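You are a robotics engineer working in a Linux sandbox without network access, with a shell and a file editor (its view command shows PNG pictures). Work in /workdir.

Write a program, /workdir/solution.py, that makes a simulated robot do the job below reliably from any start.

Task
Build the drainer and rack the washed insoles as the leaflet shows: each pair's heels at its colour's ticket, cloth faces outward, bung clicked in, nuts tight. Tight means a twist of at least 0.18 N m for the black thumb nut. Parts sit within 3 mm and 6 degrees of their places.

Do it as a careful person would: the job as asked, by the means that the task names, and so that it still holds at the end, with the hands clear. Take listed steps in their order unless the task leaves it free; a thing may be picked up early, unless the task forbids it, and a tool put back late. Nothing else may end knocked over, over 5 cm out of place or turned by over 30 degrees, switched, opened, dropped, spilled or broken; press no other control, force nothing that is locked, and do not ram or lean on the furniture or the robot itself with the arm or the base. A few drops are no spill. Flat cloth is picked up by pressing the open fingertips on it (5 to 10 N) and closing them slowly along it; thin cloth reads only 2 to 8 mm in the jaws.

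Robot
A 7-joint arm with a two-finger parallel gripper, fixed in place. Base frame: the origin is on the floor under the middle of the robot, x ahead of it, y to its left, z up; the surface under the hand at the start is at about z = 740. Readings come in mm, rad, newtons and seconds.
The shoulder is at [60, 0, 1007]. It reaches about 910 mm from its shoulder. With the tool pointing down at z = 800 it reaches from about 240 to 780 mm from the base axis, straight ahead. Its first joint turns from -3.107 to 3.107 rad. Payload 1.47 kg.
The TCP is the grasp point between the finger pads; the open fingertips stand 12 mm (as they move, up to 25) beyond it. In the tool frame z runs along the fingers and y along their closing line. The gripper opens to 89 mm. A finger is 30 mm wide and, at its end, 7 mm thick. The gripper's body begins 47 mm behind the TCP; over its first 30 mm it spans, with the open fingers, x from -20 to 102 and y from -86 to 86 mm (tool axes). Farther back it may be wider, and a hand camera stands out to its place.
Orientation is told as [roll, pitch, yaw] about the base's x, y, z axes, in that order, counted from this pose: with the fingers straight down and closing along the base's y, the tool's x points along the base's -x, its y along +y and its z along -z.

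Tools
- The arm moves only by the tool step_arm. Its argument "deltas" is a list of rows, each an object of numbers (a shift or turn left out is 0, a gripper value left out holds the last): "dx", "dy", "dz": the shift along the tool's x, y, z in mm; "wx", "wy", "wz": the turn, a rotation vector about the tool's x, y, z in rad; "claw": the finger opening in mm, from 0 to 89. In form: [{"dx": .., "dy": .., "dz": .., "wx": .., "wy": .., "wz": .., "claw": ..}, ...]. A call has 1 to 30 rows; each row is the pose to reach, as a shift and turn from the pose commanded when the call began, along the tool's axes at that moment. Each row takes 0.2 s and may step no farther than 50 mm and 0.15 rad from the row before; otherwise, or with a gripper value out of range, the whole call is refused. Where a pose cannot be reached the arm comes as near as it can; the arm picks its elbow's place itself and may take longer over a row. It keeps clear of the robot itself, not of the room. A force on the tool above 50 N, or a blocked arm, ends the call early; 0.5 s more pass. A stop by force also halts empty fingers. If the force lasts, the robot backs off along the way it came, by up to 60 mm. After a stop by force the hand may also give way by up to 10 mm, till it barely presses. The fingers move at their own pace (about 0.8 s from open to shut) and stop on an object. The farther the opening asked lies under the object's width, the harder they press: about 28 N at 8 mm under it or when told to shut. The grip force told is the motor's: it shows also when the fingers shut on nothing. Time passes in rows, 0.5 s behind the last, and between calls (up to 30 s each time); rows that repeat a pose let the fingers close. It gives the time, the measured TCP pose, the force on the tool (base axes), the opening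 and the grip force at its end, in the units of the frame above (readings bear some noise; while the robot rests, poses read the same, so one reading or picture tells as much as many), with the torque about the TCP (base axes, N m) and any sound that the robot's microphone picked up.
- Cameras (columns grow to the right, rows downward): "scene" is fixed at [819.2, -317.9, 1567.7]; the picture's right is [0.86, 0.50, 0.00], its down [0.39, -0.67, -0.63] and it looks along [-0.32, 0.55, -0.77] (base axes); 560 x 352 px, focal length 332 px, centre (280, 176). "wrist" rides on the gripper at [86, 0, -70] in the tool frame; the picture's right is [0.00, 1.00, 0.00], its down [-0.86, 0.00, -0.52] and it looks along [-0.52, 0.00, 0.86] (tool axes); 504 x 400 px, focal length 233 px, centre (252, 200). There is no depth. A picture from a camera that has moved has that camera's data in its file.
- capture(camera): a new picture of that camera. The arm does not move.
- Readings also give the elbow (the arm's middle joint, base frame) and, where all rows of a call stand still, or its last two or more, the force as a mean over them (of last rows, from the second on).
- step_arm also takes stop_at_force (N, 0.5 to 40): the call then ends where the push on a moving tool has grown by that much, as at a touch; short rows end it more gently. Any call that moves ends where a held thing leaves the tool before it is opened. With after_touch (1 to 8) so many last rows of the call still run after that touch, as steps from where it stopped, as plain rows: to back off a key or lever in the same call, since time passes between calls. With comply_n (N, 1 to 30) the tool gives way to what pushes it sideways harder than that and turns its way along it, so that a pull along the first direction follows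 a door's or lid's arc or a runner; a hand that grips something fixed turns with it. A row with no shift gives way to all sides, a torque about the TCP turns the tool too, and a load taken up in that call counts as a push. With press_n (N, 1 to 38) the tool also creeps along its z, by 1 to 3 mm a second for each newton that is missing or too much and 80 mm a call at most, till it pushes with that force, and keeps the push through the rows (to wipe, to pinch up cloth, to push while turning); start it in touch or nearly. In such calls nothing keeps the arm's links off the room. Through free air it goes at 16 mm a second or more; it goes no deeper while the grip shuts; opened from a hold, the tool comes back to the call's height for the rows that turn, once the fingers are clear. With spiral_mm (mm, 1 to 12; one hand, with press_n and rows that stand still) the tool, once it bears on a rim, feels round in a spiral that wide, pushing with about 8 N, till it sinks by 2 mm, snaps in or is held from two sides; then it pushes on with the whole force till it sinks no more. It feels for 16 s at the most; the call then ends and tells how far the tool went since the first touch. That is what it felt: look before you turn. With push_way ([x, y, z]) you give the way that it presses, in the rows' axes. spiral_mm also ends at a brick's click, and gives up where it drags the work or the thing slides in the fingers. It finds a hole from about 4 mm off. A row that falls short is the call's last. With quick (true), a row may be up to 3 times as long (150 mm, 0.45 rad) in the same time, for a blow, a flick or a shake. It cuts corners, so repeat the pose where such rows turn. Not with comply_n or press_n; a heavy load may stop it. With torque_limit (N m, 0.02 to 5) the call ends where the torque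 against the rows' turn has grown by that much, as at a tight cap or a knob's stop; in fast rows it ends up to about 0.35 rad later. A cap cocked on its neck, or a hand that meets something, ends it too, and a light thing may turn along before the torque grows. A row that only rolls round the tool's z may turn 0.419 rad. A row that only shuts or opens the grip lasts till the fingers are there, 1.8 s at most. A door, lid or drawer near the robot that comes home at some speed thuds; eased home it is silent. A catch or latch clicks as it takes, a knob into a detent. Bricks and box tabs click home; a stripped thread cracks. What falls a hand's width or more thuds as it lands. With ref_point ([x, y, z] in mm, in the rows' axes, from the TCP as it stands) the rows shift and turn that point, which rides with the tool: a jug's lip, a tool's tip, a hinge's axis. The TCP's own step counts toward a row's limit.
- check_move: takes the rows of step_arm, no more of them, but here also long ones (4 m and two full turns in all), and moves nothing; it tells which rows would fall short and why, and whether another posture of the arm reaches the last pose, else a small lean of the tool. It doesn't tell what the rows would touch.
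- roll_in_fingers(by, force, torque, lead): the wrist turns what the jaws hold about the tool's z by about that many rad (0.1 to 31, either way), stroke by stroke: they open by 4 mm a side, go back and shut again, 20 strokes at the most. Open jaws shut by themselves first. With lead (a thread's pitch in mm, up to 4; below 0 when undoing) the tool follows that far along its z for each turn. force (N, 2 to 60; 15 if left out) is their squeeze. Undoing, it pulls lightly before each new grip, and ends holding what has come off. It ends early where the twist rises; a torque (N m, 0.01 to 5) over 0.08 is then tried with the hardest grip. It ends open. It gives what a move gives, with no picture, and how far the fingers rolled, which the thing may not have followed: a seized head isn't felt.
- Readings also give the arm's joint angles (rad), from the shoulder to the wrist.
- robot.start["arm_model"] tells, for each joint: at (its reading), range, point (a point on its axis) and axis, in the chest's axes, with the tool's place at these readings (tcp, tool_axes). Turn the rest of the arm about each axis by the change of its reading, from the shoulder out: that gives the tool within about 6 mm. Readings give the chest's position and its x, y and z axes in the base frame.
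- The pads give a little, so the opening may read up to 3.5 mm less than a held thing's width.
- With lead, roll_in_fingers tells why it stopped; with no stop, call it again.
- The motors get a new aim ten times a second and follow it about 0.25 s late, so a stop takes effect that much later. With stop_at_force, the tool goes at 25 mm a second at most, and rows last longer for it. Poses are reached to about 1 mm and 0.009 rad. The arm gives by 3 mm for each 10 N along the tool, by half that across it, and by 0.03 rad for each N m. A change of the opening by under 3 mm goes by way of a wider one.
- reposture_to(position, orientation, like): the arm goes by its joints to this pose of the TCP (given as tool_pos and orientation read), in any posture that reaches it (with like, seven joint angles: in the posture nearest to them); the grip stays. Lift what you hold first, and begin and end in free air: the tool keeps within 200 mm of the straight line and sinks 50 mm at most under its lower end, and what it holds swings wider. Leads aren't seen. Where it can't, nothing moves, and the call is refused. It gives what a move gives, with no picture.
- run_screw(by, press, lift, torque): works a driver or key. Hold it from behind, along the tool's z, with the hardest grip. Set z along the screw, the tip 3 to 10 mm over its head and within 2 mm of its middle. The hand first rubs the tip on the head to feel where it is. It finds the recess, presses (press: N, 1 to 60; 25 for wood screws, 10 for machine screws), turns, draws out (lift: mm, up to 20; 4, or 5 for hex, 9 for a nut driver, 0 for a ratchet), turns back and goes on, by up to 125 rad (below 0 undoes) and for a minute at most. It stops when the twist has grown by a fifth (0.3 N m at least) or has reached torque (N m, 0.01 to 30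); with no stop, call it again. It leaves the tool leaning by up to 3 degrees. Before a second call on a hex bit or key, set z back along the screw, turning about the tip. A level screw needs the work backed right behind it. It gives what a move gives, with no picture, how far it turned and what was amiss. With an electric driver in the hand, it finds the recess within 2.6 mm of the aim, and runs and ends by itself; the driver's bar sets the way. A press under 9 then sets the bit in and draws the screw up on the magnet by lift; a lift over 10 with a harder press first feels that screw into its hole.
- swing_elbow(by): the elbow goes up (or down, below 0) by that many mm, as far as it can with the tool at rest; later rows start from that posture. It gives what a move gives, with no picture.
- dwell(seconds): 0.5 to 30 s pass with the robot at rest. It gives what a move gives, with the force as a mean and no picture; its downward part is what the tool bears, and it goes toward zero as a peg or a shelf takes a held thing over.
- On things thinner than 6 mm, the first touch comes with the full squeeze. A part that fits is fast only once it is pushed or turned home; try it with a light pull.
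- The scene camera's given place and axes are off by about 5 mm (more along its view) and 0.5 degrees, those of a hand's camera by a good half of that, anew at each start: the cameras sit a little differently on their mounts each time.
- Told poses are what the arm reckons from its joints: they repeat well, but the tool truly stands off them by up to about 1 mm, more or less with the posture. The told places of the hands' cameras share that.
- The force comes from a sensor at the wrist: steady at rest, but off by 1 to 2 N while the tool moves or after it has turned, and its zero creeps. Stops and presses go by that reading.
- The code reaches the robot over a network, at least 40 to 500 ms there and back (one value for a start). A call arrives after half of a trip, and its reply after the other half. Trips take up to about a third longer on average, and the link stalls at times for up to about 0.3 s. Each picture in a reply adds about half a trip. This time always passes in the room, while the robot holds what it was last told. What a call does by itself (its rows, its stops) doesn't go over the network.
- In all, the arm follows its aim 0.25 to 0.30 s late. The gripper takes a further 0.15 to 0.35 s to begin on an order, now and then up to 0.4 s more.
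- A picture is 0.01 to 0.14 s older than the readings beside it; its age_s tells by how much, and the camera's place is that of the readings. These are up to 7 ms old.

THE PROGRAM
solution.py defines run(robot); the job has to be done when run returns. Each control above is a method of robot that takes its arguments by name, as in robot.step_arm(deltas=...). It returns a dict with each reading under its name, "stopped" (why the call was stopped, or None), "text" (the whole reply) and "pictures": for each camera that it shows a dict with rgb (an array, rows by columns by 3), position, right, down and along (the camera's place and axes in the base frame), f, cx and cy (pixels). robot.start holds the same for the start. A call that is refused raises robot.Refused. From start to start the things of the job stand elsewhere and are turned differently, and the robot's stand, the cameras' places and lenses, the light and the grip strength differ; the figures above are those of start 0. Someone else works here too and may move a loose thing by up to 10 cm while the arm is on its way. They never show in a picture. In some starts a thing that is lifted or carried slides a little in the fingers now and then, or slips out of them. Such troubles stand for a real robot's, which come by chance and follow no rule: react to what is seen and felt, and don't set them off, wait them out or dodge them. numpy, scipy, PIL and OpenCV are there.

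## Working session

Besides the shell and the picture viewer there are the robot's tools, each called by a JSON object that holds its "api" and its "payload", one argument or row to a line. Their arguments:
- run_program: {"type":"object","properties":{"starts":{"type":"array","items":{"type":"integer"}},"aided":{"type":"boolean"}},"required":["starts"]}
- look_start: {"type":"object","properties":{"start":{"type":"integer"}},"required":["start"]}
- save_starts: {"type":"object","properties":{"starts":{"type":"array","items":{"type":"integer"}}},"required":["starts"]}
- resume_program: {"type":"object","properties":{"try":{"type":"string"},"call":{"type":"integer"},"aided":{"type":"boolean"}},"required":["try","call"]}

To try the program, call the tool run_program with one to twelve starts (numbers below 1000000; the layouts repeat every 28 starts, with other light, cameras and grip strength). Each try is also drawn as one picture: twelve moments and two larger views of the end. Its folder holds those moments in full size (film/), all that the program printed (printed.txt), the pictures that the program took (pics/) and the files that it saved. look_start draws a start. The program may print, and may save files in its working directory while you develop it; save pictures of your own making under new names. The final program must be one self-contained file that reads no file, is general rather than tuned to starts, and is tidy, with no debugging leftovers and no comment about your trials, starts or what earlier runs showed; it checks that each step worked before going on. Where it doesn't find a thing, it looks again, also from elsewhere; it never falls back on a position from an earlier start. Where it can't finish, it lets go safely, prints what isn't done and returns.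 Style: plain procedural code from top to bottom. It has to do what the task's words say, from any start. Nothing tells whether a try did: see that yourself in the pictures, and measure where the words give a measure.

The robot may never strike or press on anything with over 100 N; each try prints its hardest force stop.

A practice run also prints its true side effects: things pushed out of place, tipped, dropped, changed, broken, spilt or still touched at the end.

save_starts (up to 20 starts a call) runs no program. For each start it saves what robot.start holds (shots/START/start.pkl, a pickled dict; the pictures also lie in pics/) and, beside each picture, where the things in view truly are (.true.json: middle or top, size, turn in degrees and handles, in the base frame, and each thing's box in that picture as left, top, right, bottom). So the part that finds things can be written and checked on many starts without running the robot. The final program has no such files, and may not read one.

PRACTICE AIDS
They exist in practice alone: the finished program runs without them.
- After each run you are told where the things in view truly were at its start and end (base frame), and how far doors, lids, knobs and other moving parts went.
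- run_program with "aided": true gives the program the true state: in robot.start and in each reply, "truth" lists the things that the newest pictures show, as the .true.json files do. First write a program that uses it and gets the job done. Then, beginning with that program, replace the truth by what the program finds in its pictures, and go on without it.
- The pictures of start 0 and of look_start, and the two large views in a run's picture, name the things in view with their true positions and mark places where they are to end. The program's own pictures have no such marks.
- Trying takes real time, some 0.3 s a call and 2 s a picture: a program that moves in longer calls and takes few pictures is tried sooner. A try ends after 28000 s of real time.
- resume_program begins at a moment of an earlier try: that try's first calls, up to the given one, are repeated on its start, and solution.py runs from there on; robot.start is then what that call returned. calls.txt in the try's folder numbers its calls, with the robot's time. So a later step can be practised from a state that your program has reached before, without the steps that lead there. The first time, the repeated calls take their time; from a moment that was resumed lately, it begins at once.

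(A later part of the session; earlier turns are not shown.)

```bash
cd /workdir && cat src/h_track.py src/i_work.py
```

```text
# ---------------------------------------------------------------- keeping track of things

def overview(point, heights=(245,)):
    """A view from above of what lies round a point, from the first of the heights at which the hand has room."""
    outward, obstacles = (point - SHOULDER) * (1, 1, 0), obstacles_for(STATE['held'])
    pitch = np.clip((norm(outward) - 310) / 300, 0, 0.55)
    if STATE['held'] is None and STATE['opening'] < 80:
        climb()
        set_claw(89)
    for height in heights:
        place = SHOULDER[:2] + max(norm(outward) - 70 * pitch, 240) * unit(outward[:2])
        tool = within_reach(tool_at((*place, STATE['table'] + height), bearing_of(point), pitch))
        if visit_cost(tool, 89, obstacles, 0) < strain(tool) * 2 + 0.1:
            break
    return look_from(tool if STATE['held'] is None else way_up(tool, hang_of(tool))[-1])


def confirm(item, views, slack=None):
    """Refine the pose of a thing if the views show it there, and tell how well they do."""
    before = item['pose']
    score = fit(item, views, (6, 3, 2), *((slack, before) if slack else ()))
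    if score < SEEN:
        set_pose(item, before)
    return score


def shift_since(item, before):
    return norm(apply(item['pose'], item['points']) - apply(before, item['points']), axis=1).max()


def recheck(item, views):
    """Tell whether the views show a free-standing thing, and follow it if it has been moved."""
    before = item['pose']
    score, near = confirm(item, views), item['pose']
    if score < 0.45 or item['kind'] in ('comb', 'handle', 'strip'):
        if search(item, views, middle_of(item), 130) > 0.15 and agreement(item, views) > max(score + 0.02, SEEN):
            dev(' MOVED', item['kind'], score, STATE['tried'][0][2:], show(before), show(item['pose'])) #DEV
            score, near = agreement(item, views), item['pose']
    if item['kind'] not in ('leaflet', 'insole') and near[2, 2] > 0.9 and before[:3, 0] @ near[:3, 0] < 0:
        near = near @ pose(yaw=np.pi)
    set_pose(item, near)
    if shift_since(item, before) < 4:
        set_pose(item, before)
    if score < 0.45: dev(' weak', item['kind'], score) #DEV
    return score > SEEN


def locate(part):
    """Look whether a part, and what stands near it, is still in its place; find it again if not."""
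    holder, views = part['base'] or part, []
    before = holder['pose']
    for spots in ([(0, 0, 0)], [(0, -130, 0), (0, 130, 0)]):
        centre = middle_of(part)
        views += [overview(apply(pose(*centre, bearing_of(centre)), spot)) for spot in spots]
        if recheck(holder, views):
            break
    else:
        seek(holder, sweep(STATE['ahead'] + np.linspace(-1.1, 0.9, 6), 500, 290, 0.5))
        views = [overview(middle_of(part))]
        if not recheck(holder, views):
            raise RuntimeError(f"the {holder['kind']} was not found again")
    centre = middle_of(part)
    for item in others_than(holder):
        near = norm((apply(item['pose'], item['points']) - centre)[:, :2], axis=1).min()
        if item['base'] is None and item is not STATE['held'] and near < 200:
            recheck(item, views)
    if holder['kind'] in TIPS:
        sides = apply(pose(*centre, bearing_of(centre)), [(0, -90, 0), (0, 90, 0), (-70, 0, 0)])
        search(holder, [overview(side, (60, 100, 150, 245)) for side in sides], centre, 15)
        dev(' close', holder['pose'][2, 2], [(t[1][2, 2], *t[2:]) for t in STATE['tried'][:3]]) #DEV
    if holder['kind'] == 'tub' and shift_since(holder, before) > 1:
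        views = look_into(holder)
        for insole in [item for item in THINGS if item['base'] is holder]:
            confirm(insole, views, IN_SLOT)


# ---------------------------------------------------------------- taking and setting parts

def reach_for(part, grip, opening):
    """Bring the open fingers round a part, after a last close look at it."""
    kind, tool = part['kind'], part['pose'] @ grip
    clear = apply(part['pose'], part['points'])[:, 2].max() + 6 - lowest_of(tool, opening).min()
    stands = [raised(tool, clear + (60 if kind in HALF_SPAN else 25))]
    if kind in ('comb', 'handle'):
        # Its place along its length is sure only where both ends show.
        stands = [within_reach(raised(tool @ pose(ahead), clear + up)) for up in (60, 110, 170) for ahead in (0, 25, 50)]
        ends = apply(part['pose'], feet_of(part) * 1.13 + (0, 0, part['points'][:, 2].max()))
        obstacles = obstacles_for(None)
        stands = [stand for stand in stands if visit_cost(stand, opening, obstacles, 0) < np.inf
                  and all(-0.82 < y / z < 0.68 for _, y, z in apply(inv(stand @ STATE['mount']), ends))] + stands[6:7]
    climb()
    set_claw(opening)
    view = look_from(stands[0])
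    before = part['pose']
    score = confirm(part, [view], dict(insole=ACROSS_SLOT, handle=(30, 30, 1, 1e-5, 1e-5, 0.3)).get(kind))
    dev(' seen', score, (inv(before) @ part['pose'])[:3, 3], len(stands)); dev_draw(view, [part]) #DEV
    if score < SEEN:
        raise RuntimeError('it is not where it was')
    part['pose'] = raised(part['pose'], before[2, 3] - part['pose'][2, 3])
    tool = part['pose'] @ grip
    move(raised(tool, clear))
    if feel(tool, 6) and STATE['tool'][2, 3] > tool[2, 3] + 2:
        raise RuntimeError('the fingers met something')
    settle(tool, [(0, 0, 15)], 0.6)


def sag_of(part, view, guesses):
    """How much lower than thought a view shows the held part."""
    thought, tried = STATE['tool'] @ STATE['in_hand'], []
    for guess in guesses:
        part['pose'] = raised(thought, -guess)
        score = fit(part, [view], (4, 2), IN_HAND, pose(*STATE['tool'][:3, 3], yaw_of(STATE['tool'])))
        sag = thought[2, 3] - part['pose'][2, 3]
        tried.append((score - 0.004 * abs(sag), sag))
    return max(tried)[1]


def take(part, plan):
    """Pick a part up by the planned grip."""
    grip, width = leaned(plan['grip'], plan['lean'], plan['width']), plan['width']
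    reach_for(part, grip, plan['opening'])
    set_claw(0)
    dev(' gripped', STATE['opening']) #DEV
    if not 0.7 * width < STATE['opening'] < width + 2.5 + 20 * abs(plan['lean']):
        set_claw(plan['opening'])
        raise RuntimeError('the fingers did not get hold of it')
    lag = inv(part['pose'] @ grip) @ STATE['tool']
    part.update(home=(part['pose'], part['base']), base=None)
    STATE.update(held=part, width=width, first_sag=None,
                 in_hand=inv(plan['grip'] @ twist(lag[:3, 3] * (1, 0, 1), turn_of(lag) * (0, 1, 0))))
    if part['kind'] in ROUND + ('comb',) and part['pose'][2, 2] > 0.9:
        STATE['first_sag'] = sag_of(part, look(), [0])
    move(raised(STATE['aim'], FREEING.get(part['kind'], 20)), 12)


def allow_for_slide(part, view):
    """Allow for how far a thick part has slid down in the fingers since they took it."""
    if STATE['first_sag'] is not None:
        slide = sag_of(part, view, (0, 3, 6, 9, -4)) - STATE['first_sag']
        dev(' slide', slide) #DEV
        if abs(slide) > 1.8:
            dev(' SLID') #DEV
            STATE['in_hand'] = inv(STATE['tool']) @ raised(STATE['tool'] @ STATE['in_hand'], -slide)


def feet_of(part):
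    return lattice((-1, 1), [0], [0]) * HALF_SPAN.get(part['kind'], 0)


def height_over(target):
    return (STATE['tool'] @ STATE['in_hand'])[2, 3] - target[2, 3]


def press(force, spiral):
    return follow([STATE['aim']] * 5, press_n=force, spiral_mm=spiral, push_way=(-STATE['aim'][2, :3]).tolist())


def release(part, frame, base):
    part.update(pose=frame, base=base)
    STATE['held'] = None
    set_claw(STATE['width'] + 10)
    move(within_reach(raised(STATE['aim'], 36)), 13)


def set_down(part, frame, base=None):
    tool = frame @ inv(STATE['in_hand'])
    travel(raised(tool, 45 if base else 20))
    feel(raised(tool, -4), 4)
    release(part, frame, base)


def put_aside():
    """Let go of what is held where it is safe: an insole where it came from, all else on the bare table."""
    part = STATE['held']
    obstacles = obstacles_for(part)
    for spot, turn in itertools.product(free_spots(part) if part['kind'] != 'insole' else [], turns_of(part)):
        if visit_cost(spot @ turn @ inv(STATE['in_hand']), STATE['width'] + 10, obstacles, 20) < 2:
            set_down(part, spot @ turn)
            return
    set_down(part, *part['home'])


def fetch(part):
    """Bring a part that no grip can take straight to its seat to a free spot nearer by, as upright as can be."""
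    leans = [side * lean for lean in np.arange(6 if part['kind'] == 'comb' else 4) * 0.07 for side in (-1, 1)][1:]
    grips = grips_of(part) + (corner_grips(part) if part['pose'][2, 2] < 0.9 else [])
    yaws = (0, np.pi) if part['kind'] in HALF_SPAN else np.arange(8) * np.pi / 4
    spots = [spot @ pose(yaw=yaw) for spot in free_spots(part)[:40:7] for yaw in yaws]
    for rest in rests_of(part):
        plan = choose_grip(part, grips, [spot @ rest for spot in spots], 20, leans)
        if plan:
            dev(' FETCH', show(plan['target']), rest[2, 2]) #DEV
            take(part, plan)
            set_down(part, plan['target'])
            return
    raise RuntimeError('there is no way to grip it')


def ease_on(target):
    """Lower the handle over the rods one end first, a millimetre at a time, shifting the end that meets its rod."""
    rings = [(0.0, 0.0), *circle(1.1, corners=6), *circle(2.1, corners=12), *circle(3.2, corners=16)]
    misses, height, unloaded = [0, 0], ENTRY['handle'] + 9, None
    while height > ENTRY['handle'] - 14:
        if max(misses) >= len(rings):
            return
        x, y = np.add(rings[misses[0]], (0.4 * np.sin(misses[1]), 0))
        swing = (0, 0.9, -0.9, 0.4, -0.4, 1.8, -1.8, 2.7, -2.7)[misses[1] % 9] / (2 * ROD_X)
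        tool = target @ pose(x - ROD_X, y, height, swing) @ twist(turn=(0, -0.035, 0)) @ pose(ROD_X) @ inv(STATE['in_hand'])
        if unloaded is None:
            move(tool)
            note(STATE['robot'].dwell(seconds=1))
            unloaded = STATE['force'], STATE['torque']
        follow([tool])
        force, torque = STATE['force'] - unloaded[0], STATE['torque'] - unloaded[1]
        moment = (torque + np.cross(STATE['tool'][:3, 3] - apply(target, (0, 0, 26)), force) / 1000) @ target[:3, 1]
        end = int(moment < 0)
        load = 0.4 * force[2] + 0.6 * abs(moment) / (ROD_X / 1000)
        dev('  settle ease', height, force[2], moment, load) #DEV
        if load > 0.8 and height + 10 * end > ENTRY['handle'] - 4.5:
            dev(' miss', end, height, load) #DEV
            misses[end], height = misses[end] + 1, height + 2.5
            follow([raised(tool, 2.5)])
        else:
            height -= 1
    feel(target @ pose(x - ROD_X, y, 11, swing) @ pose(ROD_X) @ inv(STATE['in_hand']), 5)
    feel(raised(STATE['aim'], -15), 5)


def put(part, seat, spiral):
    """Feel the held part into its seat in the pan and let it go there."""
    pan, kind, entry = first_of('pan'), part['kind'], ENTRY[part['kind']]
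    view = look_from(raised(pan['pose'] @ seat @ inv(STATE['in_hand']), entry + 30))
    allow_for_slide(part, view)
    score = confirm(pan, [view])
    dev(' pan', score, show(pan['pose'])); dev_draw(view, [part, pan]) #DEV
    if score < SEEN:
        locate(pan)
        raise RuntimeError('the pan is not where it was')
    target, play = pan['pose'] @ seat, PLAY.get(kind, 3.5)
    above = raised(target @ inv(STATE['in_hand']), entry + 6)
    move(raised(above, 8))
    if kind == 'handle':
        ease_on(target)
    elif not feel(above, 4):
        settle(above, apply(STATE['in_hand'], feet_of(part)), 0.7 if kind in HALF_SPAN else 0.5)
        feel(raised(STATE['aim'], -entry - 12), 4)
    dev(' felt', height_over(target)) #DEV
    clicked = kind == 'bung' and 'snap' in press(30, spiral)['text']
    if height_over(target) > play and kind not in ('bung', 'handle'):
        press(5, spiral)
        feel(raised(STATE['aim'], -max(height_over(target), 0) - 6), 4)
        dev(' spiral', height_over(target)) #DEV
    if not clicked and (kind == 'bung' or height_over(target) > play):
        move(raised(STATE['tool'], entry + 12 - min(height_over(target), entry)), 8)
        raise RuntimeError('it did not go home')
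    release(part, target, pan)


def is_seated(part, seat):
    """Look whether a part sits in its place; an insole is looked at from both sides."""
    pan, insole = first_of('pan'), part['kind'] == 'insole'
    views = [overview(middle_of(part) + side * pan['pose'][:3, 0]) for side in ((130, -130) if insole else (0,))]
    confirm(pan, views)
    score = confirm(part, views, IN_SLOT if insole else None)
    offset = (inv(pan['pose'] @ seat) @ part['pose'])[:2, 3]
    dev(' placed', score, offset); dev_draw(views[-1], [part, pan]) #DEV
    if score < SEEN:
        part['base'] = None
        return False
    if norm(offset) > 3 or insole and abs(offset[0]) > 1.7:
        return False
    part['pose'] = part['pose'] if insole else pan['pose'] @ seat
    return True


def stroke_of(nut):
    """The least pitched grip on a nut that can swing well round its rod, and how far it swings to each side."""
    obstacles, best = obstacles_for(nut), (None, 0.0)
    for pitch in np.arange(7) * 0.14:
        grip, swing = grip_at(0, 2.5, 0, pitch, 7, 27), 0.0
        while swing < 1.3 and all(visit_cost(raised(nut['pose'], -THREAD) @ pose(yaw=side * (swing + 0.2)) @ grip,
                                             37, obstacles, 25) < np.inf for side in (-1, 1)):
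            swing += 0.1
        best = max(best, (grip, swing), key=lambda entry: entry[1])
        if swing > 0.85:
            break
    if best[1] < 0.3:
        raise RuntimeError('the hand cannot turn round the rod')
    return best


def tighten(nut):
    """Run a nut down its rod stroke by stroke, then turn it in small steps till the wrist feels it tight."""
    nut['pose'] = pose(*nut['pose'][:3, 3], bearing_of(nut['pose'][:3, 3]))
    grip, swing = stroke_of(nut)
    dev(' stroke', np.arcsin(grip[2, 0]), swing) #DEV
    reach_for(nut, grip, 37)
    trim, snug, peak = pose(*(STATE['aim'] - nut['pose'] @ grip)[:3, 3]), False, 0.0
    while nut['turned'] < 2 * np.pi * (THREAD + 4) and peak < TIGHT:
        angles = np.linspace(swing, -swing, int(2 * swing / (0.04 if snug else 0.14)) + 2)
        drops = np.minimum((nut['turned'] + swing - angles) / (2 * np.pi), THREAD)
        path = [trim @ raised(nut['pose'], -drop) @ pose(yaw=angle) @ grip for angle, drop in zip(angles, drops)]
        move_round(path[0], nut['pose'][:3, 3])
        unloaded = twist_about(nut)
        set_claw(0)
        if abs(STATE['opening'] - 27) > 3:
            set_claw(37)
            raise RuntimeError('the fingers did not get hold of it')
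        if snug:
            twists = [] #DEV
            for frame in path[1:]:
                follow([frame])
                peak = max(peak, twist_about(nut) - unloaded)
                twists.append(twist_about(nut) - unloaded) #DEV
                if peak > TIGHT + 0.07:
                    break
            dev(' twists', nut['turned'], np.array(twists)) #DEV
            snug = peak > 0.1
        else:
            snug = bool(follow(path[1:], torque_limit=0.12)['stopped'])
            dev('  settle stroke', nut['turned'], snug, STATE['force'], twist_about(nut) - unloaded) #DEV
        nut['turned'] += abs(turn_of(STATE['tool'] @ inv(path[0]))[2])
        set_claw(37)
    move(within_reach(raised(STATE['aim'], 30)), 13)
    nut['pose'] = raised(nut['pose'], -THREAD)
    return peak >= TIGHT and nut['turned'] > 2 * np.pi * (THREAD - 3)


def twist_about(nut):
    lever = (STATE['tool'][:3, 3] - nut['pose'][:3, 3]) / 1000
    return (STATE['torque'] + np.cross(lever, STATE['force']))[2]


def move_round(goal, centre):
    """Go to the goal on an arc round the upright through the centre."""
    turn = turn_of(STATE['aim'] @ inv(goal))[2]
    angles = np.linspace(turn, 0, int(abs(turn) / 0.14) + 2)[1:]
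    if follow([pose(*centre, angle) @ pose(*-centre) @ goal for angle in angles])['stopped']:
        raise RuntimeError('the turn back was stopped')


def install(part, seat):
    """Bring a part to its seat, trying again after whatever goes wrong; tell whether it is there."""
    pan, plan, misses = first_of('pan'), None, 0
    for _ in range(8):
        try:
            if STATE['held'] is not None and (plan is None or misses >= 2):
                put_aside()
            if STATE['held'] is None:
                if part['base'] is not pan:
                    locate(part)
                targets = [pan['pose'] @ seat @ turn for turn in turns_of(part)]
                plan, misses = choose_grip(part, grips_of(part), targets, ENTRY[part['kind']] + 14), 0
                if plan is None:
                    fetch(part)
                    continue
                seat = inv(pan['pose']) @ plan['target']
                take(part, plan)
            misses += 1
            put(part, seat, 1 + 2 * misses)
            if is_seated(part, seat):
                return True
            print(f"The {part['colour']} {part['kind']} does not sit right yet.")
        except RuntimeError as trouble:
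            print(f"Trouble with the {part['colour']} {part['kind']}: {trouble}.")
            dev(' TROUBLE', trouble) #DEV
    return False


def steps():
    """The parts with their seats in the pan's frame, in the leaflet's order."""
    def parts(kind, colour=None):
        found = [item for item in THINGS if item['kind'] == kind and colour in (None, item['colour'])]
        return sorted(found, key=lambda item: -item.get('cloth', 0))

    order = [(first_of('bung'), pose(z=9))]
    order += zip(parts('comb'), (pose(0, 60, FLOOR), pose(0, -60, FLOOR)))
    order += [(parts('ticket', colour)[0], pose(x, SLOT_Y, FLOOR + 2)) for colour, x in zip(PAIRS, (-84, -28, 28, 84))]
    for colour, x in zip(PAIRS, (-84, -28, 28, 84)):
        order += zip(parts('insole', colour), [pose(x + side, 15.7, FLOOR + 14, np.pi / 2) for side in (-14, 14)])
    order += zip(parts('post'), (pose(-ROD_X, 0, FLOOR), pose(ROD_X, 0, FLOOR)))
    order += [(first_of('handle'), pose(z=FLOOR + 135))]
    order += zip(parts('nut'), [pose(x, 0, FLOOR + 147 + THREAD) for x in (-ROD_X, ROD_X)])
    return order


def clear_hand():
    """Set down what is still held, open the fingers a little and raise the hand."""
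    try:
        if STATE['held'] is not None:
            put_aside()
        set_claw(STATE['opening'] + 8)
        climb()
    except (RuntimeError, STATE['robot'].Refused) as trouble:
        print(f'The hand could not get clear: {trouble}.')


def run(robot):
    THINGS.clear()
    STATE.update(robot=robot, arm=robot.start['arm_model'], table=740.0, gain=np.ones(3), held=None)
    note(robot.start)
    picture, camera = robot.start['pictures']['wrist'], np.eye(4)
    camera[:3] = np.c_[picture['right'], picture['down'], picture['along'], picture['position']]
    STATE.update(aim=STATE['tool'], mount=inv(STATE['tool']) @ twist(camera[:3, 3], turn_of(camera)))
    left = ['the whole job']
    try:
        survey()
        order = steps()
        left = [f"{part['colour']} {part['kind']}" for part, _ in order]
        for part, seat in order:
            dev('STEP', part['colour'], part['kind'], show(part['pose'])) #DEV
            if not install(part, seat) or part['kind'] == 'nut' and not tighten(part):
                break
            left.pop(0)
    except (RuntimeError, robot.Refused) as trouble:
        print(f'Stopped: {trouble}.')
        dev(' STOPPED', trouble) #DEV
    clear_hand()
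    print(f"Not done: {', '.join(left)}." if left else 'The drainer is built and the insoles are racked.')
```

```bash
cd /workdir && cat src/c_edges.py src/d_find.py src/g_job.py; cat dev.py build.sh L mkres.py ed.py h.py
```

```text
# ---------------------------------------------------------------- fitting shapes to pictures

def view_of(picture, tool, opening):
    """A picture of the wrist camera, with the hand that hides a part of it."""
    solids = [prism(rectangle(-40, 40, -60, 60), -150, -45, 'black')]
    for side in (-1, 1):
        inner, tip = side * (opening / 2 - 1), fingertip(opening)
        solids += [prism(rectangle(-17, 17, inner, inner + side * 19), -30, tip + 2, 'black'),
                   prism(rectangle(-21, 21, inner, inner + side * 50), -80, tip - 42, 'black')]
    return dict(hand=thing('hand', solids, tool), f=picture['f'], centre=np.array([picture['cx'], picture['cy']]) - 0.5,
                soft=cv2.GaussianBlur(np.float32(picture['rgb'] * STATE['gain']), (0, 0), 0.6))


def fingertip(opening):
    """How far the fingertips stand beyond the TCP."""
    return float(np.interp(opening, (20, 40, 60, 89), (25.5, 24.3, 21, 12.5)))


def camera_of(view):
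    return view['hand']['pose'] @ STATE['mount']


def project(view, points):
    local = apply(inv(camera_of(view)), points)
    return local[..., :2] / np.maximum(local[..., 2:], 1.0) * view['f'] + view['centre']


def rays_of(view, pixels):
    flat = (np.asarray(pixels, float) - view['centre']) / view['f']
    return unit(np.c_[flat, np.ones(len(flat))]) @ camera_of(view)[:3, :3].T


def sample(image, pixels, how=cv2.INTER_LINEAR):
    pixels = np.float32(pixels)
    return cv2.remap(image, pixels[..., 0], pixels[..., 1], how, borderMode=cv2.BORDER_REPLICATE)


def inside(view, pixels):
    """Whether pixels lie in the picture, above the rows where the wrist may show."""
    return np.all((pixels > 4) & (pixels < np.array(view['soft'].shape[1::-1]) - (5, 35)), -1)


def seen_edges(view, item):
    """The edge points of a thing that a view should show: place, picture normal and change of colour."""
    frame, eye = item['pose'], camera_of(view)[:3, 3]
    point, tangent, face1, face2 = item['edges'].transpose(1, 0, 2)
    to_eye = apply(inv(frame), eye) - point
    front1, front2 = np.sum(face1 * to_eye, 1) > 0, np.sum(face2 * to_eye, 1) > 0
    pixel = project(view, apply(frame, point))
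    keep = inside(view, pixel) & ((front1 != front2) | (front1 & (np.sum(face1 * face2, 1) < 0.87)))
    point, tangent, pixel, distance = point[keep], tangent[keep], pixel[keep], norm(to_eye[keep], axis=1)
    along = unit(project(view, apply(frame, point + tangent)) - pixel)
    normal = np.c_[-along[:, 1], along[:, 0]]
    scene = [item] + others_than(item) + [view['hand']]
    depth, colour, owner = cast(scene, eye, rays_of(view, np.vstack([pixel + 0.8 * normal, pixel - 0.8 * normal])))
    depth, colour, owner = depth.reshape(2, -1), colour.reshape(2, -1, 3), owner.reshape(2, -1)
    direct = cast(scene, eye, rays_of(view, pixel))[0]
    change = colour[0] - colour[1]
    keep = (direct > distance - 1.0) & (norm(change, axis=1) > 6) & (owner == 0).any(0)
    keep &= ~((owner > 0) & (depth < distance - 4)).any(0)
    keep &= (owner != len(scene) - 1).all(0) | (norm(change, axis=1) > 60)
    return point[keep], normal[keep], change[keep]


def edge_strength(view, pixel, normal, change, steps):
    """How much the picture looks like the expected edge at the given steps along each normal."""
    places = pixel[:, None] + steps[:, None] * normal[:, None]
    ahead = sample(view['soft'], places + 0.7 * normal[:, None], cv2.INTER_CUBIC)
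    behind = sample(view['soft'], places - 0.7 * normal[:, None], cv2.INTER_CUBIC)
    known = norm(change, axis=1) > 105
    strength = np.where(known[:, None], np.sum((ahead - behind) * unit(change)[:, None], 2),
                        norm(ahead - behind, axis=2))
    return np.maximum(strength, 0) / (50 + (ahead + behind).mean((1, 2))[:, None] / 2)


def match_edges(view, frame, edges, reach):
    """For each edge point the step along its normal to the edge in the picture, and the trust in it."""
    point, normal, change = edges
    steps = np.arange(-reach - 0.5, reach + 0.6, 0.5)
    strength = edge_strength(view, project(view, apply(frame, point)), normal, change, steps)
    left, middle, right = strength[:, :-2], strength[:, 1:-1], strength[:, 2:]
    peaks = np.where((middle >= left) & (middle > right), middle, 0)
    best = np.argmax(peaks ** 0.7 * np.exp(-(steps[1:-1] / reach) ** 2), 1)
    left, middle, right, peak = (a[np.arange(len(best)), best] for a in (left, middle, right, peaks))
    step = steps[best + 1] + 0.25 * np.clip((right - left) / np.maximum(2 * middle - left - right, 1e-6), -1, 1)
    return step, peak ** 2 / (peak ** 2 + 0.1 ** 2)


def edge_rows(view, frame, point, normal):
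    """How each edge point moves along its normal with a twist of the thing and of the camera."""
    relative = inv(camera_of(view)) @ frame
    local = apply(relative, point)
    slope = np.c_[normal, -np.sum(normal * local[:, :2], 1) / local[:, 2]] * view['f'] / local[:, 2:]
    own = slope @ relative[:3, :3]
    return np.c_[own, np.cross(point, own)], -np.c_[slope, np.cross(local, slope)]


def fit(item, views, reaches, slack=ON_TABLE, axes=None, mount_slack=(1e-6,) * 6):
    """Move a thing within its slack (and the camera on its mount) till its edges lie on those in the views."""
    axes = pose(*item['pose'][:3, 3]) if axes is None else axes
    local, mount = inv(axes) @ item['pose'], STATE['mount']
    if item['kind'] in ROUND:
        slack = np.r_[slack[:3], np.where(abs(local[:3, 2]) > 0.99, 1e-5, slack[3:])]
    stiffness, moved = 0.5 / np.r_[slack, mount_slack] ** 2, np.zeros(12)
    for reach in reaches:
        edges = [seen_edges(view, item) for view in views]
        for _ in range(2):
            matrix, vector = np.diag(stiffness), -stiffness * moved
            for view, (point, normal, change) in zip(views, edges):
                if len(point):
                    step, trust = match_edges(view, item['pose'], (point, normal, change), reach)
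                    weight = trust / (1 + (3 * step / reach) ** 2) * np.where(norm(change, axis=1) > 105, 1, 0.25)
                    rows = np.hstack(edge_rows(view, item['pose'] @ inv(local), apply(local, point), normal))
                    matrix, vector = matrix + rows.T @ (rows * weight[:, None]), vector + rows.T @ (weight * step)
            moved += np.linalg.solve(matrix, vector)
            set_pose(item, axes @ twist(moved[:3], moved[3:6]) @ local)
            STATE['mount'] = mount @ twist(moved[6:9], moved[9:])
    return agreement(item, views)


def agreement(item, views):
    """The share of a thing's expected edges that the views do show."""
    found, count = 0.0, 2
    for view in views:
        edges = seen_edges(view, item)
        if len(edges[0]):
            step, trust = match_edges(view, item['pose'], edges, 3)
            weight = np.clip(norm(edges[2], axis=1) / 105, 0.3, 1)
            found, count = found + np.sum(weight * trust * np.exp(-step ** 2)), count + weight.sum()
    return found / count


# ---------------------------------------------------------------- finding things

def balance_colours(views):
    """Scale the camera's colours so that the table shows in its known colour."""
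    pixels = []
    for view in views:
        below = camera_of(view)[:3, 3] * (1, 1, 0) + lattice(range(-90, 91, 6), range(-90, 91, 6), [STATE['table']])
        outward = 140 * unit((below.mean(0) - SHOULDER) * (1, 1, 0))
        pixels.append(sample(view['soft'], project(view, below + outward)[None])[0])
    pixels = np.log(np.vstack(pixels) + 1.0)
    pixels = pixels[pixels.mean(1) > np.percentile(pixels.mean(1), 80) - 0.3]
    tints = pixels - pixels.mean(1, keepdims=True)
    alike = norm(tints[::10, None] - tints, axis=2) < 0.012
    common = alike.sum(1) > 0.4 * alike.sum(1).max()
    warmest = np.argmax(np.where(common, tints[::10, 0] - tints[::10, 2] + 0.04 * alike.mean(1) / alike.mean(1).max(), -9))
    STATE['gain'] = np.float32(COLOURS['table'] / np.exp(np.median(pixels[alike[warmest]], 0)))
    for view in views:
        view['soft'] *= STATE['gain']


def likeness(pixels, colour):
    """How much pixels look like a colour in any light, from 0 to 1; 'bright' runs from -1 to 1."""
    seen = np.log(pixels + np.float32(12))
    if colour == 'bright':
        return np.clip(2.5 * (seen[..., 2] - np.float32(np.log(COLOURS['table'][2] + 12))), -1, 0.6)
    if colour == 'edge':
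        return np.max([likeness(pixels, pair) for pair in PAIRS], 0)
    known = np.log(np.float32(COLOURS['steel' if colour == 'pale' else colour]) + 12)
    light = (seen - known).mean(-1)
    tint = norm(seen - known - light[..., None], axis=-1)
    spread = dict(steel=0.06, pale=0.2, black=0.2).get(colour, 0.07 + 0.3 * float(norm(known - known.mean())))
    shade = np.maximum(light - 0.25, 0) + np.maximum(-light - (9 if colour == 'black' else 0.5), 0)
    return np.exp(-(tint / spread) ** 2 - (shade / 0.3) ** 2)


def open_pixels(view, item):
    """1 where a view shows neither the hand nor another known thing, the pan aside."""
    mask = np.ones(view['soft'].shape[:2], np.float32)
    known = [other for other in others_than(item) if other['kind'] not in ('pan', 'block') and other['base'] is not item]
    for other in [view['hand']] + known:
        for solid in other['solids']:
            points = apply(other['pose'], solid['edges'][:, 0])
            points = points[apply(inv(camera_of(view)), points)[:, 2] > 15]
            if len(points):
                cv2.fillConvexPoly(mask, cv2.convexHull(np.int32(np.round(project(view, points)))), 0)
    return mask


def propose(item, views, rest, centre, span, count):
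    """The poses within a square round the centre where the views show a resting thing's colours best."""
    marks = marks_of(item, rest)
    radius = max(norm(points[:, :2], axis=1).max() for _, _, points in marks)
    cell = 6.0 if item['kind'] == 'leaflet' else 3.0
    inner, pad = int(span / cell), int(radius / cell) + 2
    steps = np.arange(-inner - pad, inner + pad + 1) * cell
    ground = np.stack(np.broadcast_arrays(centre[0] + steps[:, None], centre[1] + steps, STATE['table']), -1)
    masks, layers = [open_pixels(view, item) for view in views], {}
    for colour, height in {(colour, round(z)) for colour, _, points in marks for z in points[:, 2]}:
        total, seen = 0, 0.3
        for view, mask in zip(views, masks):
            pixels = project(view, ground + (0, 0, height))
            valid = sample(mask, pixels) * inside(view, pixels)
            total, seen = total + valid * sample(likeness(view['soft'], colour), pixels), seen + valid
        layers[colour, height] = cv2.GaussianBlur(total / seen, (0, 0), 0.6)
    size = 2 * inner + 1
    best, best_yaw = np.full((size, size), -9, np.float32), np.zeros((size, size))
    full = 2 * np.pi if item['kind'] in ('leaflet', 'insole', 'tub') else np.pi
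    for yaw in np.arange(0, full, 1.5 * cell / radius):
        score = np.zeros_like(best)
        for colour, weight, points in marks:
            for x, y, z in apply(pose(yaw=yaw), points):
                i, j = pad + round(x / cell), pad + round(y / cell)
                score += weight / len(points) * layers[colour, round(z)][i:i + size, j:j + size]
        best_yaw[score > best] = yaw
        best = np.maximum(best, score)
    found = []
    for _ in range(count):
        i, j = np.unravel_index(best.argmax(), best.shape)
        found.append((best[i, j], pose(*ground[pad + i, pad + j], best_yaw[i, j])))
        cv2.circle(best, (int(j), int(i)), 6, -9, -1)
    return found


def best_views(item, views, count=4):
    shown = [len(seen_edges(view, item)[0]) / norm(camera_of(view)[:3, 3] - middle_of(item)) for view in views]
    return [views[i] for i in np.argsort(shown)[::-1][:count] if shown[i] > 0]


def rests_of(item):
    """The ways in which a thing may stand or lie, with its middle over the origin."""
    rests = [np.eye(4)]
    for angle in TIPS.get(item['kind'], ()):
        points = apply(twist(turn=(angle, 0, 0)), item['points'])
        rests.append(twist((0, -points[:, 1].mean(), -points[:, 2].min()), (angle, 0, 0)))
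    return rests


def ground_at(point):
    """How high the floor of the pan or the tub lies over the table there."""
    inner = [abs(apply(inv(item['pose']), point)[:2]) < item['points'].max(0)[:2]
             for item in THINGS if item['kind'] in ('pan', 'tub')]
    return FLOOR * any(map(all, inner))


def search(item, views, centre, span):
    """Set a thing to the pose at which the views show it best, and tell how well they do."""
    tried, kind = [], item['kind']
    for rest in rests_of(item):
        turns = 2 if kind == 'pan' else 16 if kind == 'bung' and rest[2, 2] < 0.9 and span < 50 else 1
        shifts = (0, -28, 28) if kind == 'comb' else (0,)
        proposals = propose(item, views, rest, centre, span, 4)
        for (score, frame), turn, shift in itertools.product(proposals, range(turns), shifts):
            if score >= proposals[0][0] - (0.2 if shift == 0 else 0):
                frame = raised(frame, ground_at(frame[:3, 3]) * (kind in ENTRY))
                set_pose(item, frame @ pose(shift, yaw=2 * np.pi * turn / turns) @ rest)
                edges = fit(item, best_views(item, views), (6, 4, 3, 2) if span < 50 else (3, 2))
                tried.append((score * edges, item['pose'], score, edges))
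    tried.sort(key=lambda entry: -entry[0])
    STATE['tried'] = tried #DEV
    there = [entry for entry in tried if norm(entry[1][:2, 3] - tried[0][1][:2, 3]) < 35 and entry[0] >= tried[0][0] - 0.2]
    set_pose(item, max(there, key=lambda entry: entry[3] + 0.2 * entry[2])[1])
    return tried[0][0]


def colours_at(item, views, points):
    """The colours that the views show at those of a thing's points that nothing hides."""
    colours = [np.zeros((0, 3), np.float32)]
    for view in views:
        eye, places = camera_of(view)[:3, 3], apply(item['pose'], points)
        depth = cast([item, view['hand']] + others_than(item), eye, unit(places - eye))[0]
        shown = inside(view, project(view, places)) & (depth > norm(places - eye, axis=1) - 1)
        colours.append(sample(view['soft'], project(view, places)[None])[0][shown])
    return np.vstack(colours)


def sort_by_colour(kind, holder, places, colours, views):
    """Add the things that stand at the holder's places, each with the colour that shows there."""
    spots = lattice((-7, 0, 7), [0], [40])
    costs = np.zeros((len(places), len(colours), 2))
    for j, colour in enumerate(colours):
        item = model(kind, colour)
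        if kind == 'insole':
            spots = item['points'][(item['points'][:, 2] > 50) & (item['points'][:, 1] > 2.9)] * (1, 0, 1)
        for i, turn in itertools.product(range(len(places)), (0, 1)):
            item['pose'] = holder['pose'] @ places[i] @ pose(yaw=turn * np.pi)
            alike = likeness(colours_at(item, views, spots), colour)
            costs[i, j, turn] = -np.log(alike.sum() / (len(alike) + 1) + 1e-6)
    items = []
    for i, j in zip(*linear_sum_assignment(costs.min(2))):
        frame = holder['pose'] @ places[i] @ pose(yaw=costs[i, j].argmin() * np.pi)
        items.append(dict(model(kind, colours[j]), pose=frame, base=holder))
    THINGS.extend(items)
    STATE['costs'] = costs #DEV
    return items


def cloth_side(insole, views):
    """Above 0 where the cloth, which is darker and more coloured than the foam, faces along the insole's y."""
    faces = [colours_at(insole, views, lattice(range(45, 91, 9), [y], (54, 59, 64))) for y in (-3, 3)]
    if min(map(len, faces)) < 5:
        return 0.0
    darkest = [np.log(np.median(face, 0).min() + 12) for face in faces]
    return darkest[0] - darkest[1]


# ---------------------------------------------------------------- the first look round

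def first_of(kind):
    return next(item for item in THINGS if item['kind'] == kind)


def sweep(bearings, radius, height, pitch):
    return [look_from(tool_at((*(SHOULDER[:2] + radius * np.array([np.cos(bearing), np.sin(bearing)])),
                               STATE['table'] + height), bearing, pitch)) for bearing in bearings]


def seek(item, views):
    """Search the whole table for a thing, looking again from elsewhere where the views don't show it."""
    ahead = STATE['ahead']
    centre = SHOULDER + 400 * np.array([np.cos(ahead), np.sin(ahead), 0])
    for radius in (430, 580, None):
        score = search(item, views, centre, 760)
        dev('found', item['kind'], score, show(item['pose']), item['pose'][2, 2]) #DEV
        if score > 0.13:
            return
        if radius:
            views += sweep(ahead + np.linspace(-1.3, 1.1, 7), radius, 290, 0.5)
    raise RuntimeError(f"no {item['kind']} was found")


def find(kind, views):
    item = model(kind)
    seek(item, views)
    THINGS.append(item)
    return item


def calibrate(pan, views):
    """Find how the camera sits on the hand from views of the pan with the hand turned all round."""
    centre, bearing, close = pan['pose'][:3, 3], bearing_of(pan['pose'][:3, 3]), []
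    for heading in bearing + np.array([2.2, 0.75, -0.75, -2.2]):
        close.append(look_from(tool_at(centre + (70 * np.cos(heading), 70 * np.sin(heading), 240), heading)))
    fit(pan, close, (6, 4))
    for heading in bearing + np.array([-2.36, -0.79, 0.79, 2.36]):
        close.append(look_from(tool_at(pan['pose'][:3, 3] + (0, 0, 145), heading)))
    fit(pan, close, (6,))
    score = fit(pan, close + best_views(pan, views), (6, 4, 2, 1.5), (30, 30, 0.1, 1e-4, 1e-4, 0.3),
                mount_slack=(3, 3, 3, 0.006, 0.006, 0.006))
    STATE['table'] = pan['pose'][2, 3]
    pan['pose'] = pose(*pan['pose'][:3, 3], yaw_of(pan['pose']))
    dev('calibrated', score, show(pan['pose']), STATE['mount'][:3, 3]) #DEV


def look_into(tub):
    views = [look_from(tub['pose'] @ tool_at((-60, y, 240), 0, 0.35)) for y in (150, 0, -150)]
    fit(tub, views, (3, 2))
    return views


def survey():
    """Find every thing of the job."""
    STATE['ahead'] = ahead = bearing_of(STATE['tool'][:3, 3])
    views = sweep(ahead + np.linspace(-0.9, 0.7, 5), 470, 390, 0.45)
    balance_colours(views)
    pan = find('pan', views)
    STATE['ahead'] = ahead = bearing_of(pan['pose'][:3, 3])
    views += sweep(ahead + np.array([-0.65, -0.2, 0.25]), 520, 340, 0.8)
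    calibrate(pan, views)
    for kind in ('leaflet', 'tub', 'stand'):
        holder = find(kind, views)
    THINGS.extend(dict(model('post'), pose=holder['pose'] @ pose(x, 0, 10), base=holder) for x in (-30, 30))
    for kind in ('strip', 'handle', 'bung', 'block', 'comb', 'comb', 'nut', 'nut'):
        find(kind, views)
    bung, block, tub, strip = map(first_of, ('bung', 'block', 'tub', 'strip'))
    if norm(bung['pose'][:2, 3] - block['pose'][:2, 3]) < 15:
        bung.update(pose=raised(block['pose'], 7), base=block)
    close = look_into(tub)
    for insole in sort_by_colour('insole', tub, [pose(0, y, 8) for y in range(-98, 99, 28)], list(PAIRS) * 2, close):
        score = fit(insole, close, (4, 2), IN_SLOT, insole['pose'])
        insole['cloth'] = cloth_side(insole, close)
        dev('insole', insole['colour'], score, insole['cloth'], show(insole['pose'])) #DEV
    points = np.vstack([apply(item['pose'], item['points']) for item in THINGS])
    STATE['spread'] = cv2.convexHull(np.float32(points[points[:, 2] < STATE['table'] + 5, :2]))
    centre = strip['pose'][:3, 3]
    close = [look_from(tool_at(centre + (0, 0, 240), bearing_of(centre)))]
    fit(strip, close, (3, 2))
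    tickets = sort_by_colour('ticket', strip, [pose(x, 0, 4) for x in (-66, -22, 22, 66)], list(PAIRS), close)
    dev('tickets', [(t['colour'], show(t['pose'])) for t in tickets], np.sort(STATE['costs'][:, :, 0])[:, :2].ravel()) #DEV




import pickle,re,time,traceback
np.set_printoptions(suppress=True,precision=2,linewidth=190)
DEV=dict(log=[],looks=[],calls=0,t=0)
def show(f): return f'{f[0,3]:.1f} {f[1,3]:.1f} {f[2,3]:.1f} {np.degrees(yaw_of(f)):.2f}'
def fmt(a):
    if isinstance(a,(float,np.floating)): return f'{a:.2f}'
    if isinstance(a,(tuple,list)): return '('+' '.join(map(fmt,a))+')'
    return re.sub(r'\s+',' ',str(a)) if isinstance(a,np.ndarray) else str(a)
def dev(*a): DEV['log'].append(f"{DEV['calls']:4d} {len(DEV['looks']):3d} {DEV['t']:4.0f} "+' '.join(map(fmt,a)))
def dev_note(r):
    DEV['calls']+=1;DEV['t']=r['t']
    extra=[l for l in r['text'].split('\n') if l and not re.match(r'(t|tool_pos|orientation|ft_force|wrist_torque|gripper_width|grasp_force|joint angles|elbow|chest position|chest axes|mean force|joints allow)\b.*:',l)]
    if extra or r.get('stopped'): dev('    >',(str(r.get('stopped'))+' | '+' / '.join(l for l in extra if not r.get('stopped') or r['stopped'] not in l)).replace('the force on the tool changed by as much as was asked; the commanded pose now lies on the row\'s line, as far along as the tool got','TOUCH')[:400])
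def dev_look():
    DEV['calls']+=1
    DEV['looks'].append(dict({k:STATE.get(k) for k in('tool','opening','mount','table','gain','in_hand','ahead','width','spread')},held=[t is STATE['held'] for t in THINGS],things=[{k:(v if k!='base' else ([i for i,o in enumerate(THINGS) if o is v]+[None])[0]) for k,v in t.items() if k not in('solids','edges','points','home')} for t in THINGS]))
def dev_draw(v,things,k=2):
    im=cv2.resize(np.uint8(np.clip(v['soft'],0,255)),None,fx=k,fy=k,interpolation=cv2.INTER_CUBIC)
    for t in things:
        e=seen_edges(v,t)
        for q,c in zip(project(v,apply(t['pose'],e[0])),e[2]): cv2.circle(im,tuple(np.int32((q+.5)*k)),1,(255,0,0) if norm(c)>105 else (0,0,255),-1)
    cv2.imwrite(f"o{len(DEV['looks']):03d}.jpg",im[:,:,::-1])
_run=run
def run(robot):
    try: _run(robot)
    except Exception as e: dev('CRASH',traceback.format_exc());print('CRASH',repr(e)[:200])
    finally:
        dev('END cpu',time.process_time());open('log.txt','w').write('\n'.join(DEV['log'])+'\n');pickle.dump(DEV['looks'],open('looks.pkl','wb'))

def dev_slip(part):
    dev(' slip at',show(part['pose']));look();STATE['robot'].capture(camera='scene');set_claw(89);overview(middle_of(part));STATE['robot'].capture(camera='scene')
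#!/bin/bash
cd /workdir
if [ "$1" = final ]; then cat src/*.py | grep -v '#DEV' > solution.py; else cat src/*.py dev.py $1 > solution.py; fi
python -c "import ast;ast.parse(open('solution.py').read())" && wc -l solution.py
#!/usr/bin/env python
import sys,re
t=open(f'/workdir/runs/{sys.argv[1]}/log.txt').read()
o=''
for l in t.split('\n'):
    b=l[14:].strip()
    if 'settle' in l or 'as much as was asked' in l or re.search(r'TOUCH \| *$',l) or b.startswith(('lifted','gripped')) and len(sys.argv)<5: continue
    b=re.sub(r'\[ ','[',b).replace(' ]',']').replace('-0. ','0 ').replace('the tool went since the first touch','went').replace('it sank and bears again, or is held from two sides; the commanded pose is now the measured one','SANK')
    b=re.sub(r'^pan (\S+) .*',r'pan \1',b)
    o+=('\n'+l[:14] if b.startswith(('STEP','CRASH','END')) else '; ')+b
for l in o.split('\n'):
    if len(sys.argv)<3 or re.search(sys.argv[2],l): print(l[:int(sys.argv[3]) if len(sys.argv)>3 else 1500])
"""mkres.py RUN LOOK NDONE : writes res.py that restores the state of that look and skips NDONE steps"""
import sys,pickle,base64
run,n,done=sys.argv[1],int(sys.argv[2]),int(sys.argv[3])
l=pickle.load(open(f'runs/{run}/looks.pkl','rb'))[n-1]
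st=pickle.load(open('shots/0/start.pkl','rb'))
pic={k:v for k,v in st['pictures']['wrist'].items() if k!='rgb'}
open('res.py','w').write(f'''
import base64
_L,_ARM,_PIC=pickle.loads(base64.b64decode({base64.b64encode(pickle.dumps((l,st['arm_model'],pic)))!r}))
def survey():
    THINGS[:]=[dict(model(t['kind'],t['colour']),**t) for t in _L['things']]
    for t in THINGS: t['base']=None if t['base'] is None else THINGS[t['base']]
    STATE.update({{k:_L[k] for k in('mount','table','gain','in_hand','ahead','width','spread')}})
_steps=steps
def steps():
    s=_steps()
    for p,seat in s[:{done}]: p.update(pose=first_of('pan')['pose']@seat,base=first_of('pan'))
    return s[{done}:]
_run2=run
def run(robot):
    robot.start.update(robot.dwell(seconds=0.5));robot.start.update(arm_model=_ARM,pictures=dict(wrist=_PIC))
    _run2(robot)
''')
import re
def sub(f,a,b,n=1):
    f='/workdir/'+f;s=open(f).read(); assert s.count(a)>=1,(f,a); open(f,'w').write(s.replace(a,b) if n==0 else s.replace(a,b,n))
def subdef(name,new):
    import glob
    for f in glob.glob('/workdir/src/*.py'):
        s=open(f).read(); m=re.search(r'^def '+name+r'\(.*?(?=^def |^# ---|\Z)',s,re.S|re.M)
        if m: open(f,'w').write(s[:m.start()]+(new.strip('\n')+'\n\n\n' if new else '')+s[m.end():]);return
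    assert 0,name
def rep(a,b):
    import glob
    hits=[f for f in glob.glob('/workdir/src/*.py') if a in open(f).read()]
    assert len(hits)==1 and open(hits[0]).read().count(a)==1,(a,hits)
    s=open(hits[0]).read();open(hits[0],'w').write(s.replace(a,b))
import pickle,time,sys,glob
for f in sorted(glob.glob('/workdir/src/*.py')): exec(compile(open(f).read(),f,'exec'))
exec(open('/workdir/dev.py').read())
from u import save,grid
np.set_printoptions(suppress=True,precision=2,linewidth=190)
def T4(R,p):
    H=np.eye(4);H[:3,:3]=Rotation.from_matrix(R).as_matrix();H[:3,3]=p;return H
def load9(s):
    P,T=pickle.load(open(f'runs/009_start{s}/pics.pkl','rb'))
    THINGS.clear();STATE.update(table=740.,gain=np.ones(3))
    p=P[0];STATE['mount']=inv(T4(p['tR'],p['tp']))@T4(np.c_[p['right'],p['down'],p['along']],p['position'])
    return [view_of(p,T4(p['tR'],p['tp']),p['w']) for p in P],T
def draw(v,k=2,things=None):
    im=cv2.resize(np.uint8(np.clip(v['soft'],0,255)),None,fx=k,fy=k,interpolation=cv2.INTER_CUBIC)
    for t in things or THINGS:
        e=seen_edges(v,t)
        for q,c in zip(project(v,apply(t['pose'],e[0])),e[2]): cv2.circle(im,tuple(np.int32((q+.5)*k)),1 if k>1.5 else 0,(255,0,0) if norm(c)>105 else (0,0,255),-1)
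    return im
def show(f): return f'{f[0,3]:.1f} {f[1,3]:.1f} {f[2,3]:.1f} {np.degrees(yaw_of(f)):.1f}'
import json,os
def replay(run,n):
    """state and view at look n (1-based)"""
    L=pickle.load(open(f'runs/{run}/looks.pkl','rb'));l=L[n-1]
    F=sorted(glob.glob(f'runs/{run}/pics/*wrist.png'));f=F[n-1+len(F)-len(L)];p=json.load(open(f.replace('.png','.json')));p['rgb']=cv2.imread(f)[:,:,::-1]
    THINGS[:]=[dict(model(t['kind'],t['colour']),**t) for t in l['things']]
    for t in THINGS: t['base']=None if t['base'] is None else THINGS[t['base']]
    STATE.update({k:l[k] for k in('tool','opening','mount','table','gain','in_hand','ahead','width')},held=THINGS[l['held'].index(True)] if any(l['held']) else None,aim=l['tool'])
    v=view_of(p,l['tool'],l['opening']);v['p']=p;return v
AM=pickle.load(open('shots/0/start.pkl','rb'))['arm_model']
def fk(q):
    T=np.eye(4)
    for a,b,p,x in zip(q,AM['at'],AM['point'],AM['axis']): T=T@pose(*p)@twist(turn=unit(np.array(x))*(a-b))@pose(*-np.array(p))
    return pose(z=1007)@T@T4(np.array(AM['tool_axes']).T,AM['tcp'])
```

```bash
cd /workdir && ls runs | tail -12; ./L 016_start0 . 200 1 | head -50
```

```text
015_start7
015_start8
015_start9
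016_start0
016_start11
016_start13
016_start24
016_start3
016_start4
016_start5
016_start6
016_start7
; found pan 0.61 506.9 371.3 740.0 43.90 1.00; calibrated 0.75 506.8 372.9 740.1 44.16 [85.68 -1.51 -68.46]; found leaflet 0.17 611.7 574.3 740.1 46.31 1.00; found tub 0.49 182.1 536.0 740.1 58.59 1.0
  69  20  100 STEP red bung 650.3 -135.1 740.1 172.40; close 1.00 ((1.00 0.77 0.82) (0.64 0.60 0.58) (0.64 0.60 0.57)); plan -0.09 ([0. 0. 36.] 0.00 0); seen 0.63 [0. -0.06 -0.] 1; gripped 15.60; > No
 258  61  359 END cpu 44.65; 
```

```bash
cd /workdir && ./L 016_start0 STEP 3000 1; ls runs/016_start0 runs/016_start0/film; tail -5 runs/016_start0/printed.txt
```

```text
  69  20  100 STEP red bung 650.3 -135.1 740.1 172.40; close 1.00 ((1.00 0.77 0.82) (0.64 0.60 0.58) (0.64 0.60 0.57)); plan -0.09 ([0. 0. 36.] 0.00 0); seen 0.63 [0. -0.06 -0.] 1; gripped 15.60; > None | heard: thud; TROUBLE it slipped out of the fingers; MOVED bung 0.00 (0.67 0.90) 650.2 -135.6 740.1 172.40 664.7 -101.4 740.1 172.40; close 1.00 ((1.00 0.79 0.62) (0.64 0.64 0.58) (0.64 0.64 0.58)); plan -0.10 ([0. 0. 36.] 0.00 0); seen 0.39 [1.58 0.16 -0.] 1; gripped 22.00; TROUBLE the fingers did not get hold of it; close 1.00 ((1.00 0.80 0.64) (0.64 0.67 0.60) (0.64 0.67 0.59)); plan -0.10 ([0. 0. 36.] 0.00 0); seen 0.37 [1.51 -0.19 -0.] 1; gripped 22.00; TROUBLE the fingers did not get hold of it; close 1.00 ((1.00 0.79 0.64) (0.64 0.65 0.60) (0.64 0.65 0.59)); plan -0.10 ([0. 0. 36.] 0.00 0); seen 0.38 [2.04 0.1 -0.] 1; gripped 22.00; TROUBLE the fingers did not get hold of it; close 1.00 ((1.00 0.78 0.67) (0.64 0.66 0.61) (0.64 0.66 0.61)); plan -0.10 ([0. 0. 36.] 0.00 0); seen 0.37 [1.81 0.03 -0.] 1; gripped 22.00; TROUBLE the fingers did not get hold of it; close 1.00 ((1.00 0.79 0.66) (0.64 0.65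 0.60) (0.64 0.65 0.59)); plan -0.10 ([0. 0. 36.] 0.00 0); seen 0.37 [1.6 0.19 -0.] 1; gripped 22.00; TROUBLE the fingers did not get hold of it; close 1.00 ((1.00 0.79 0.64) (0.64 0.66 0.60) (0.64 0.66 0.59)); plan -0.10 ([0. 0. 36.] 0.00 0); seen 0.37 [1.52 -0.25 -0.] 1; gripped 22.00; TROUBLE the fingers did not get hold of it; close 1.00 ((1.00 0.79 0.65) (0.64 0.66 0.61) (0.64 0.66 0.59)); plan -0.10 ([0. 0. 36.] 0.00 0); seen 0.38 [1.69 -0.03 -0.] 1; gripped 22.00; TROUBLE the fingers did not get hold of it
runs/016_start0:
calls.txt
film
film.png
log.txt
looks.pkl
o025.jpg
o031.jpg
o036.jpg
o041.jpg
o046.jpg
o051.jpg
o056.jpg
o061.jpg
pics
printed.txt
solution.py

runs/016_start0/film:
00_0s.png
01_21s.png
02_45s.png
03_66s.png
04_99s.png
05_119s.png
06_149s.png
07_177s.png
08_220s.png
09_260s.png
10_322s.png
11_359s.png
Trouble with the red bung: the fingers did not get hold of it.
Trouble with the red bung: the fingers did not get hold of it.
Trouble with the red bung: the fingers did not get hold of it.
Trouble with the red bung: the fingers did not get hold of it.
Not done: red bung, white comb, white comb, grey ticket, blue ticket, orange ticket, purple ticket, grey insole, grey insole, blue insole, blue insole, orange insole, orange insole, purple insole, purple insole, black post, black post, teal handle, black nut, black nut.
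```

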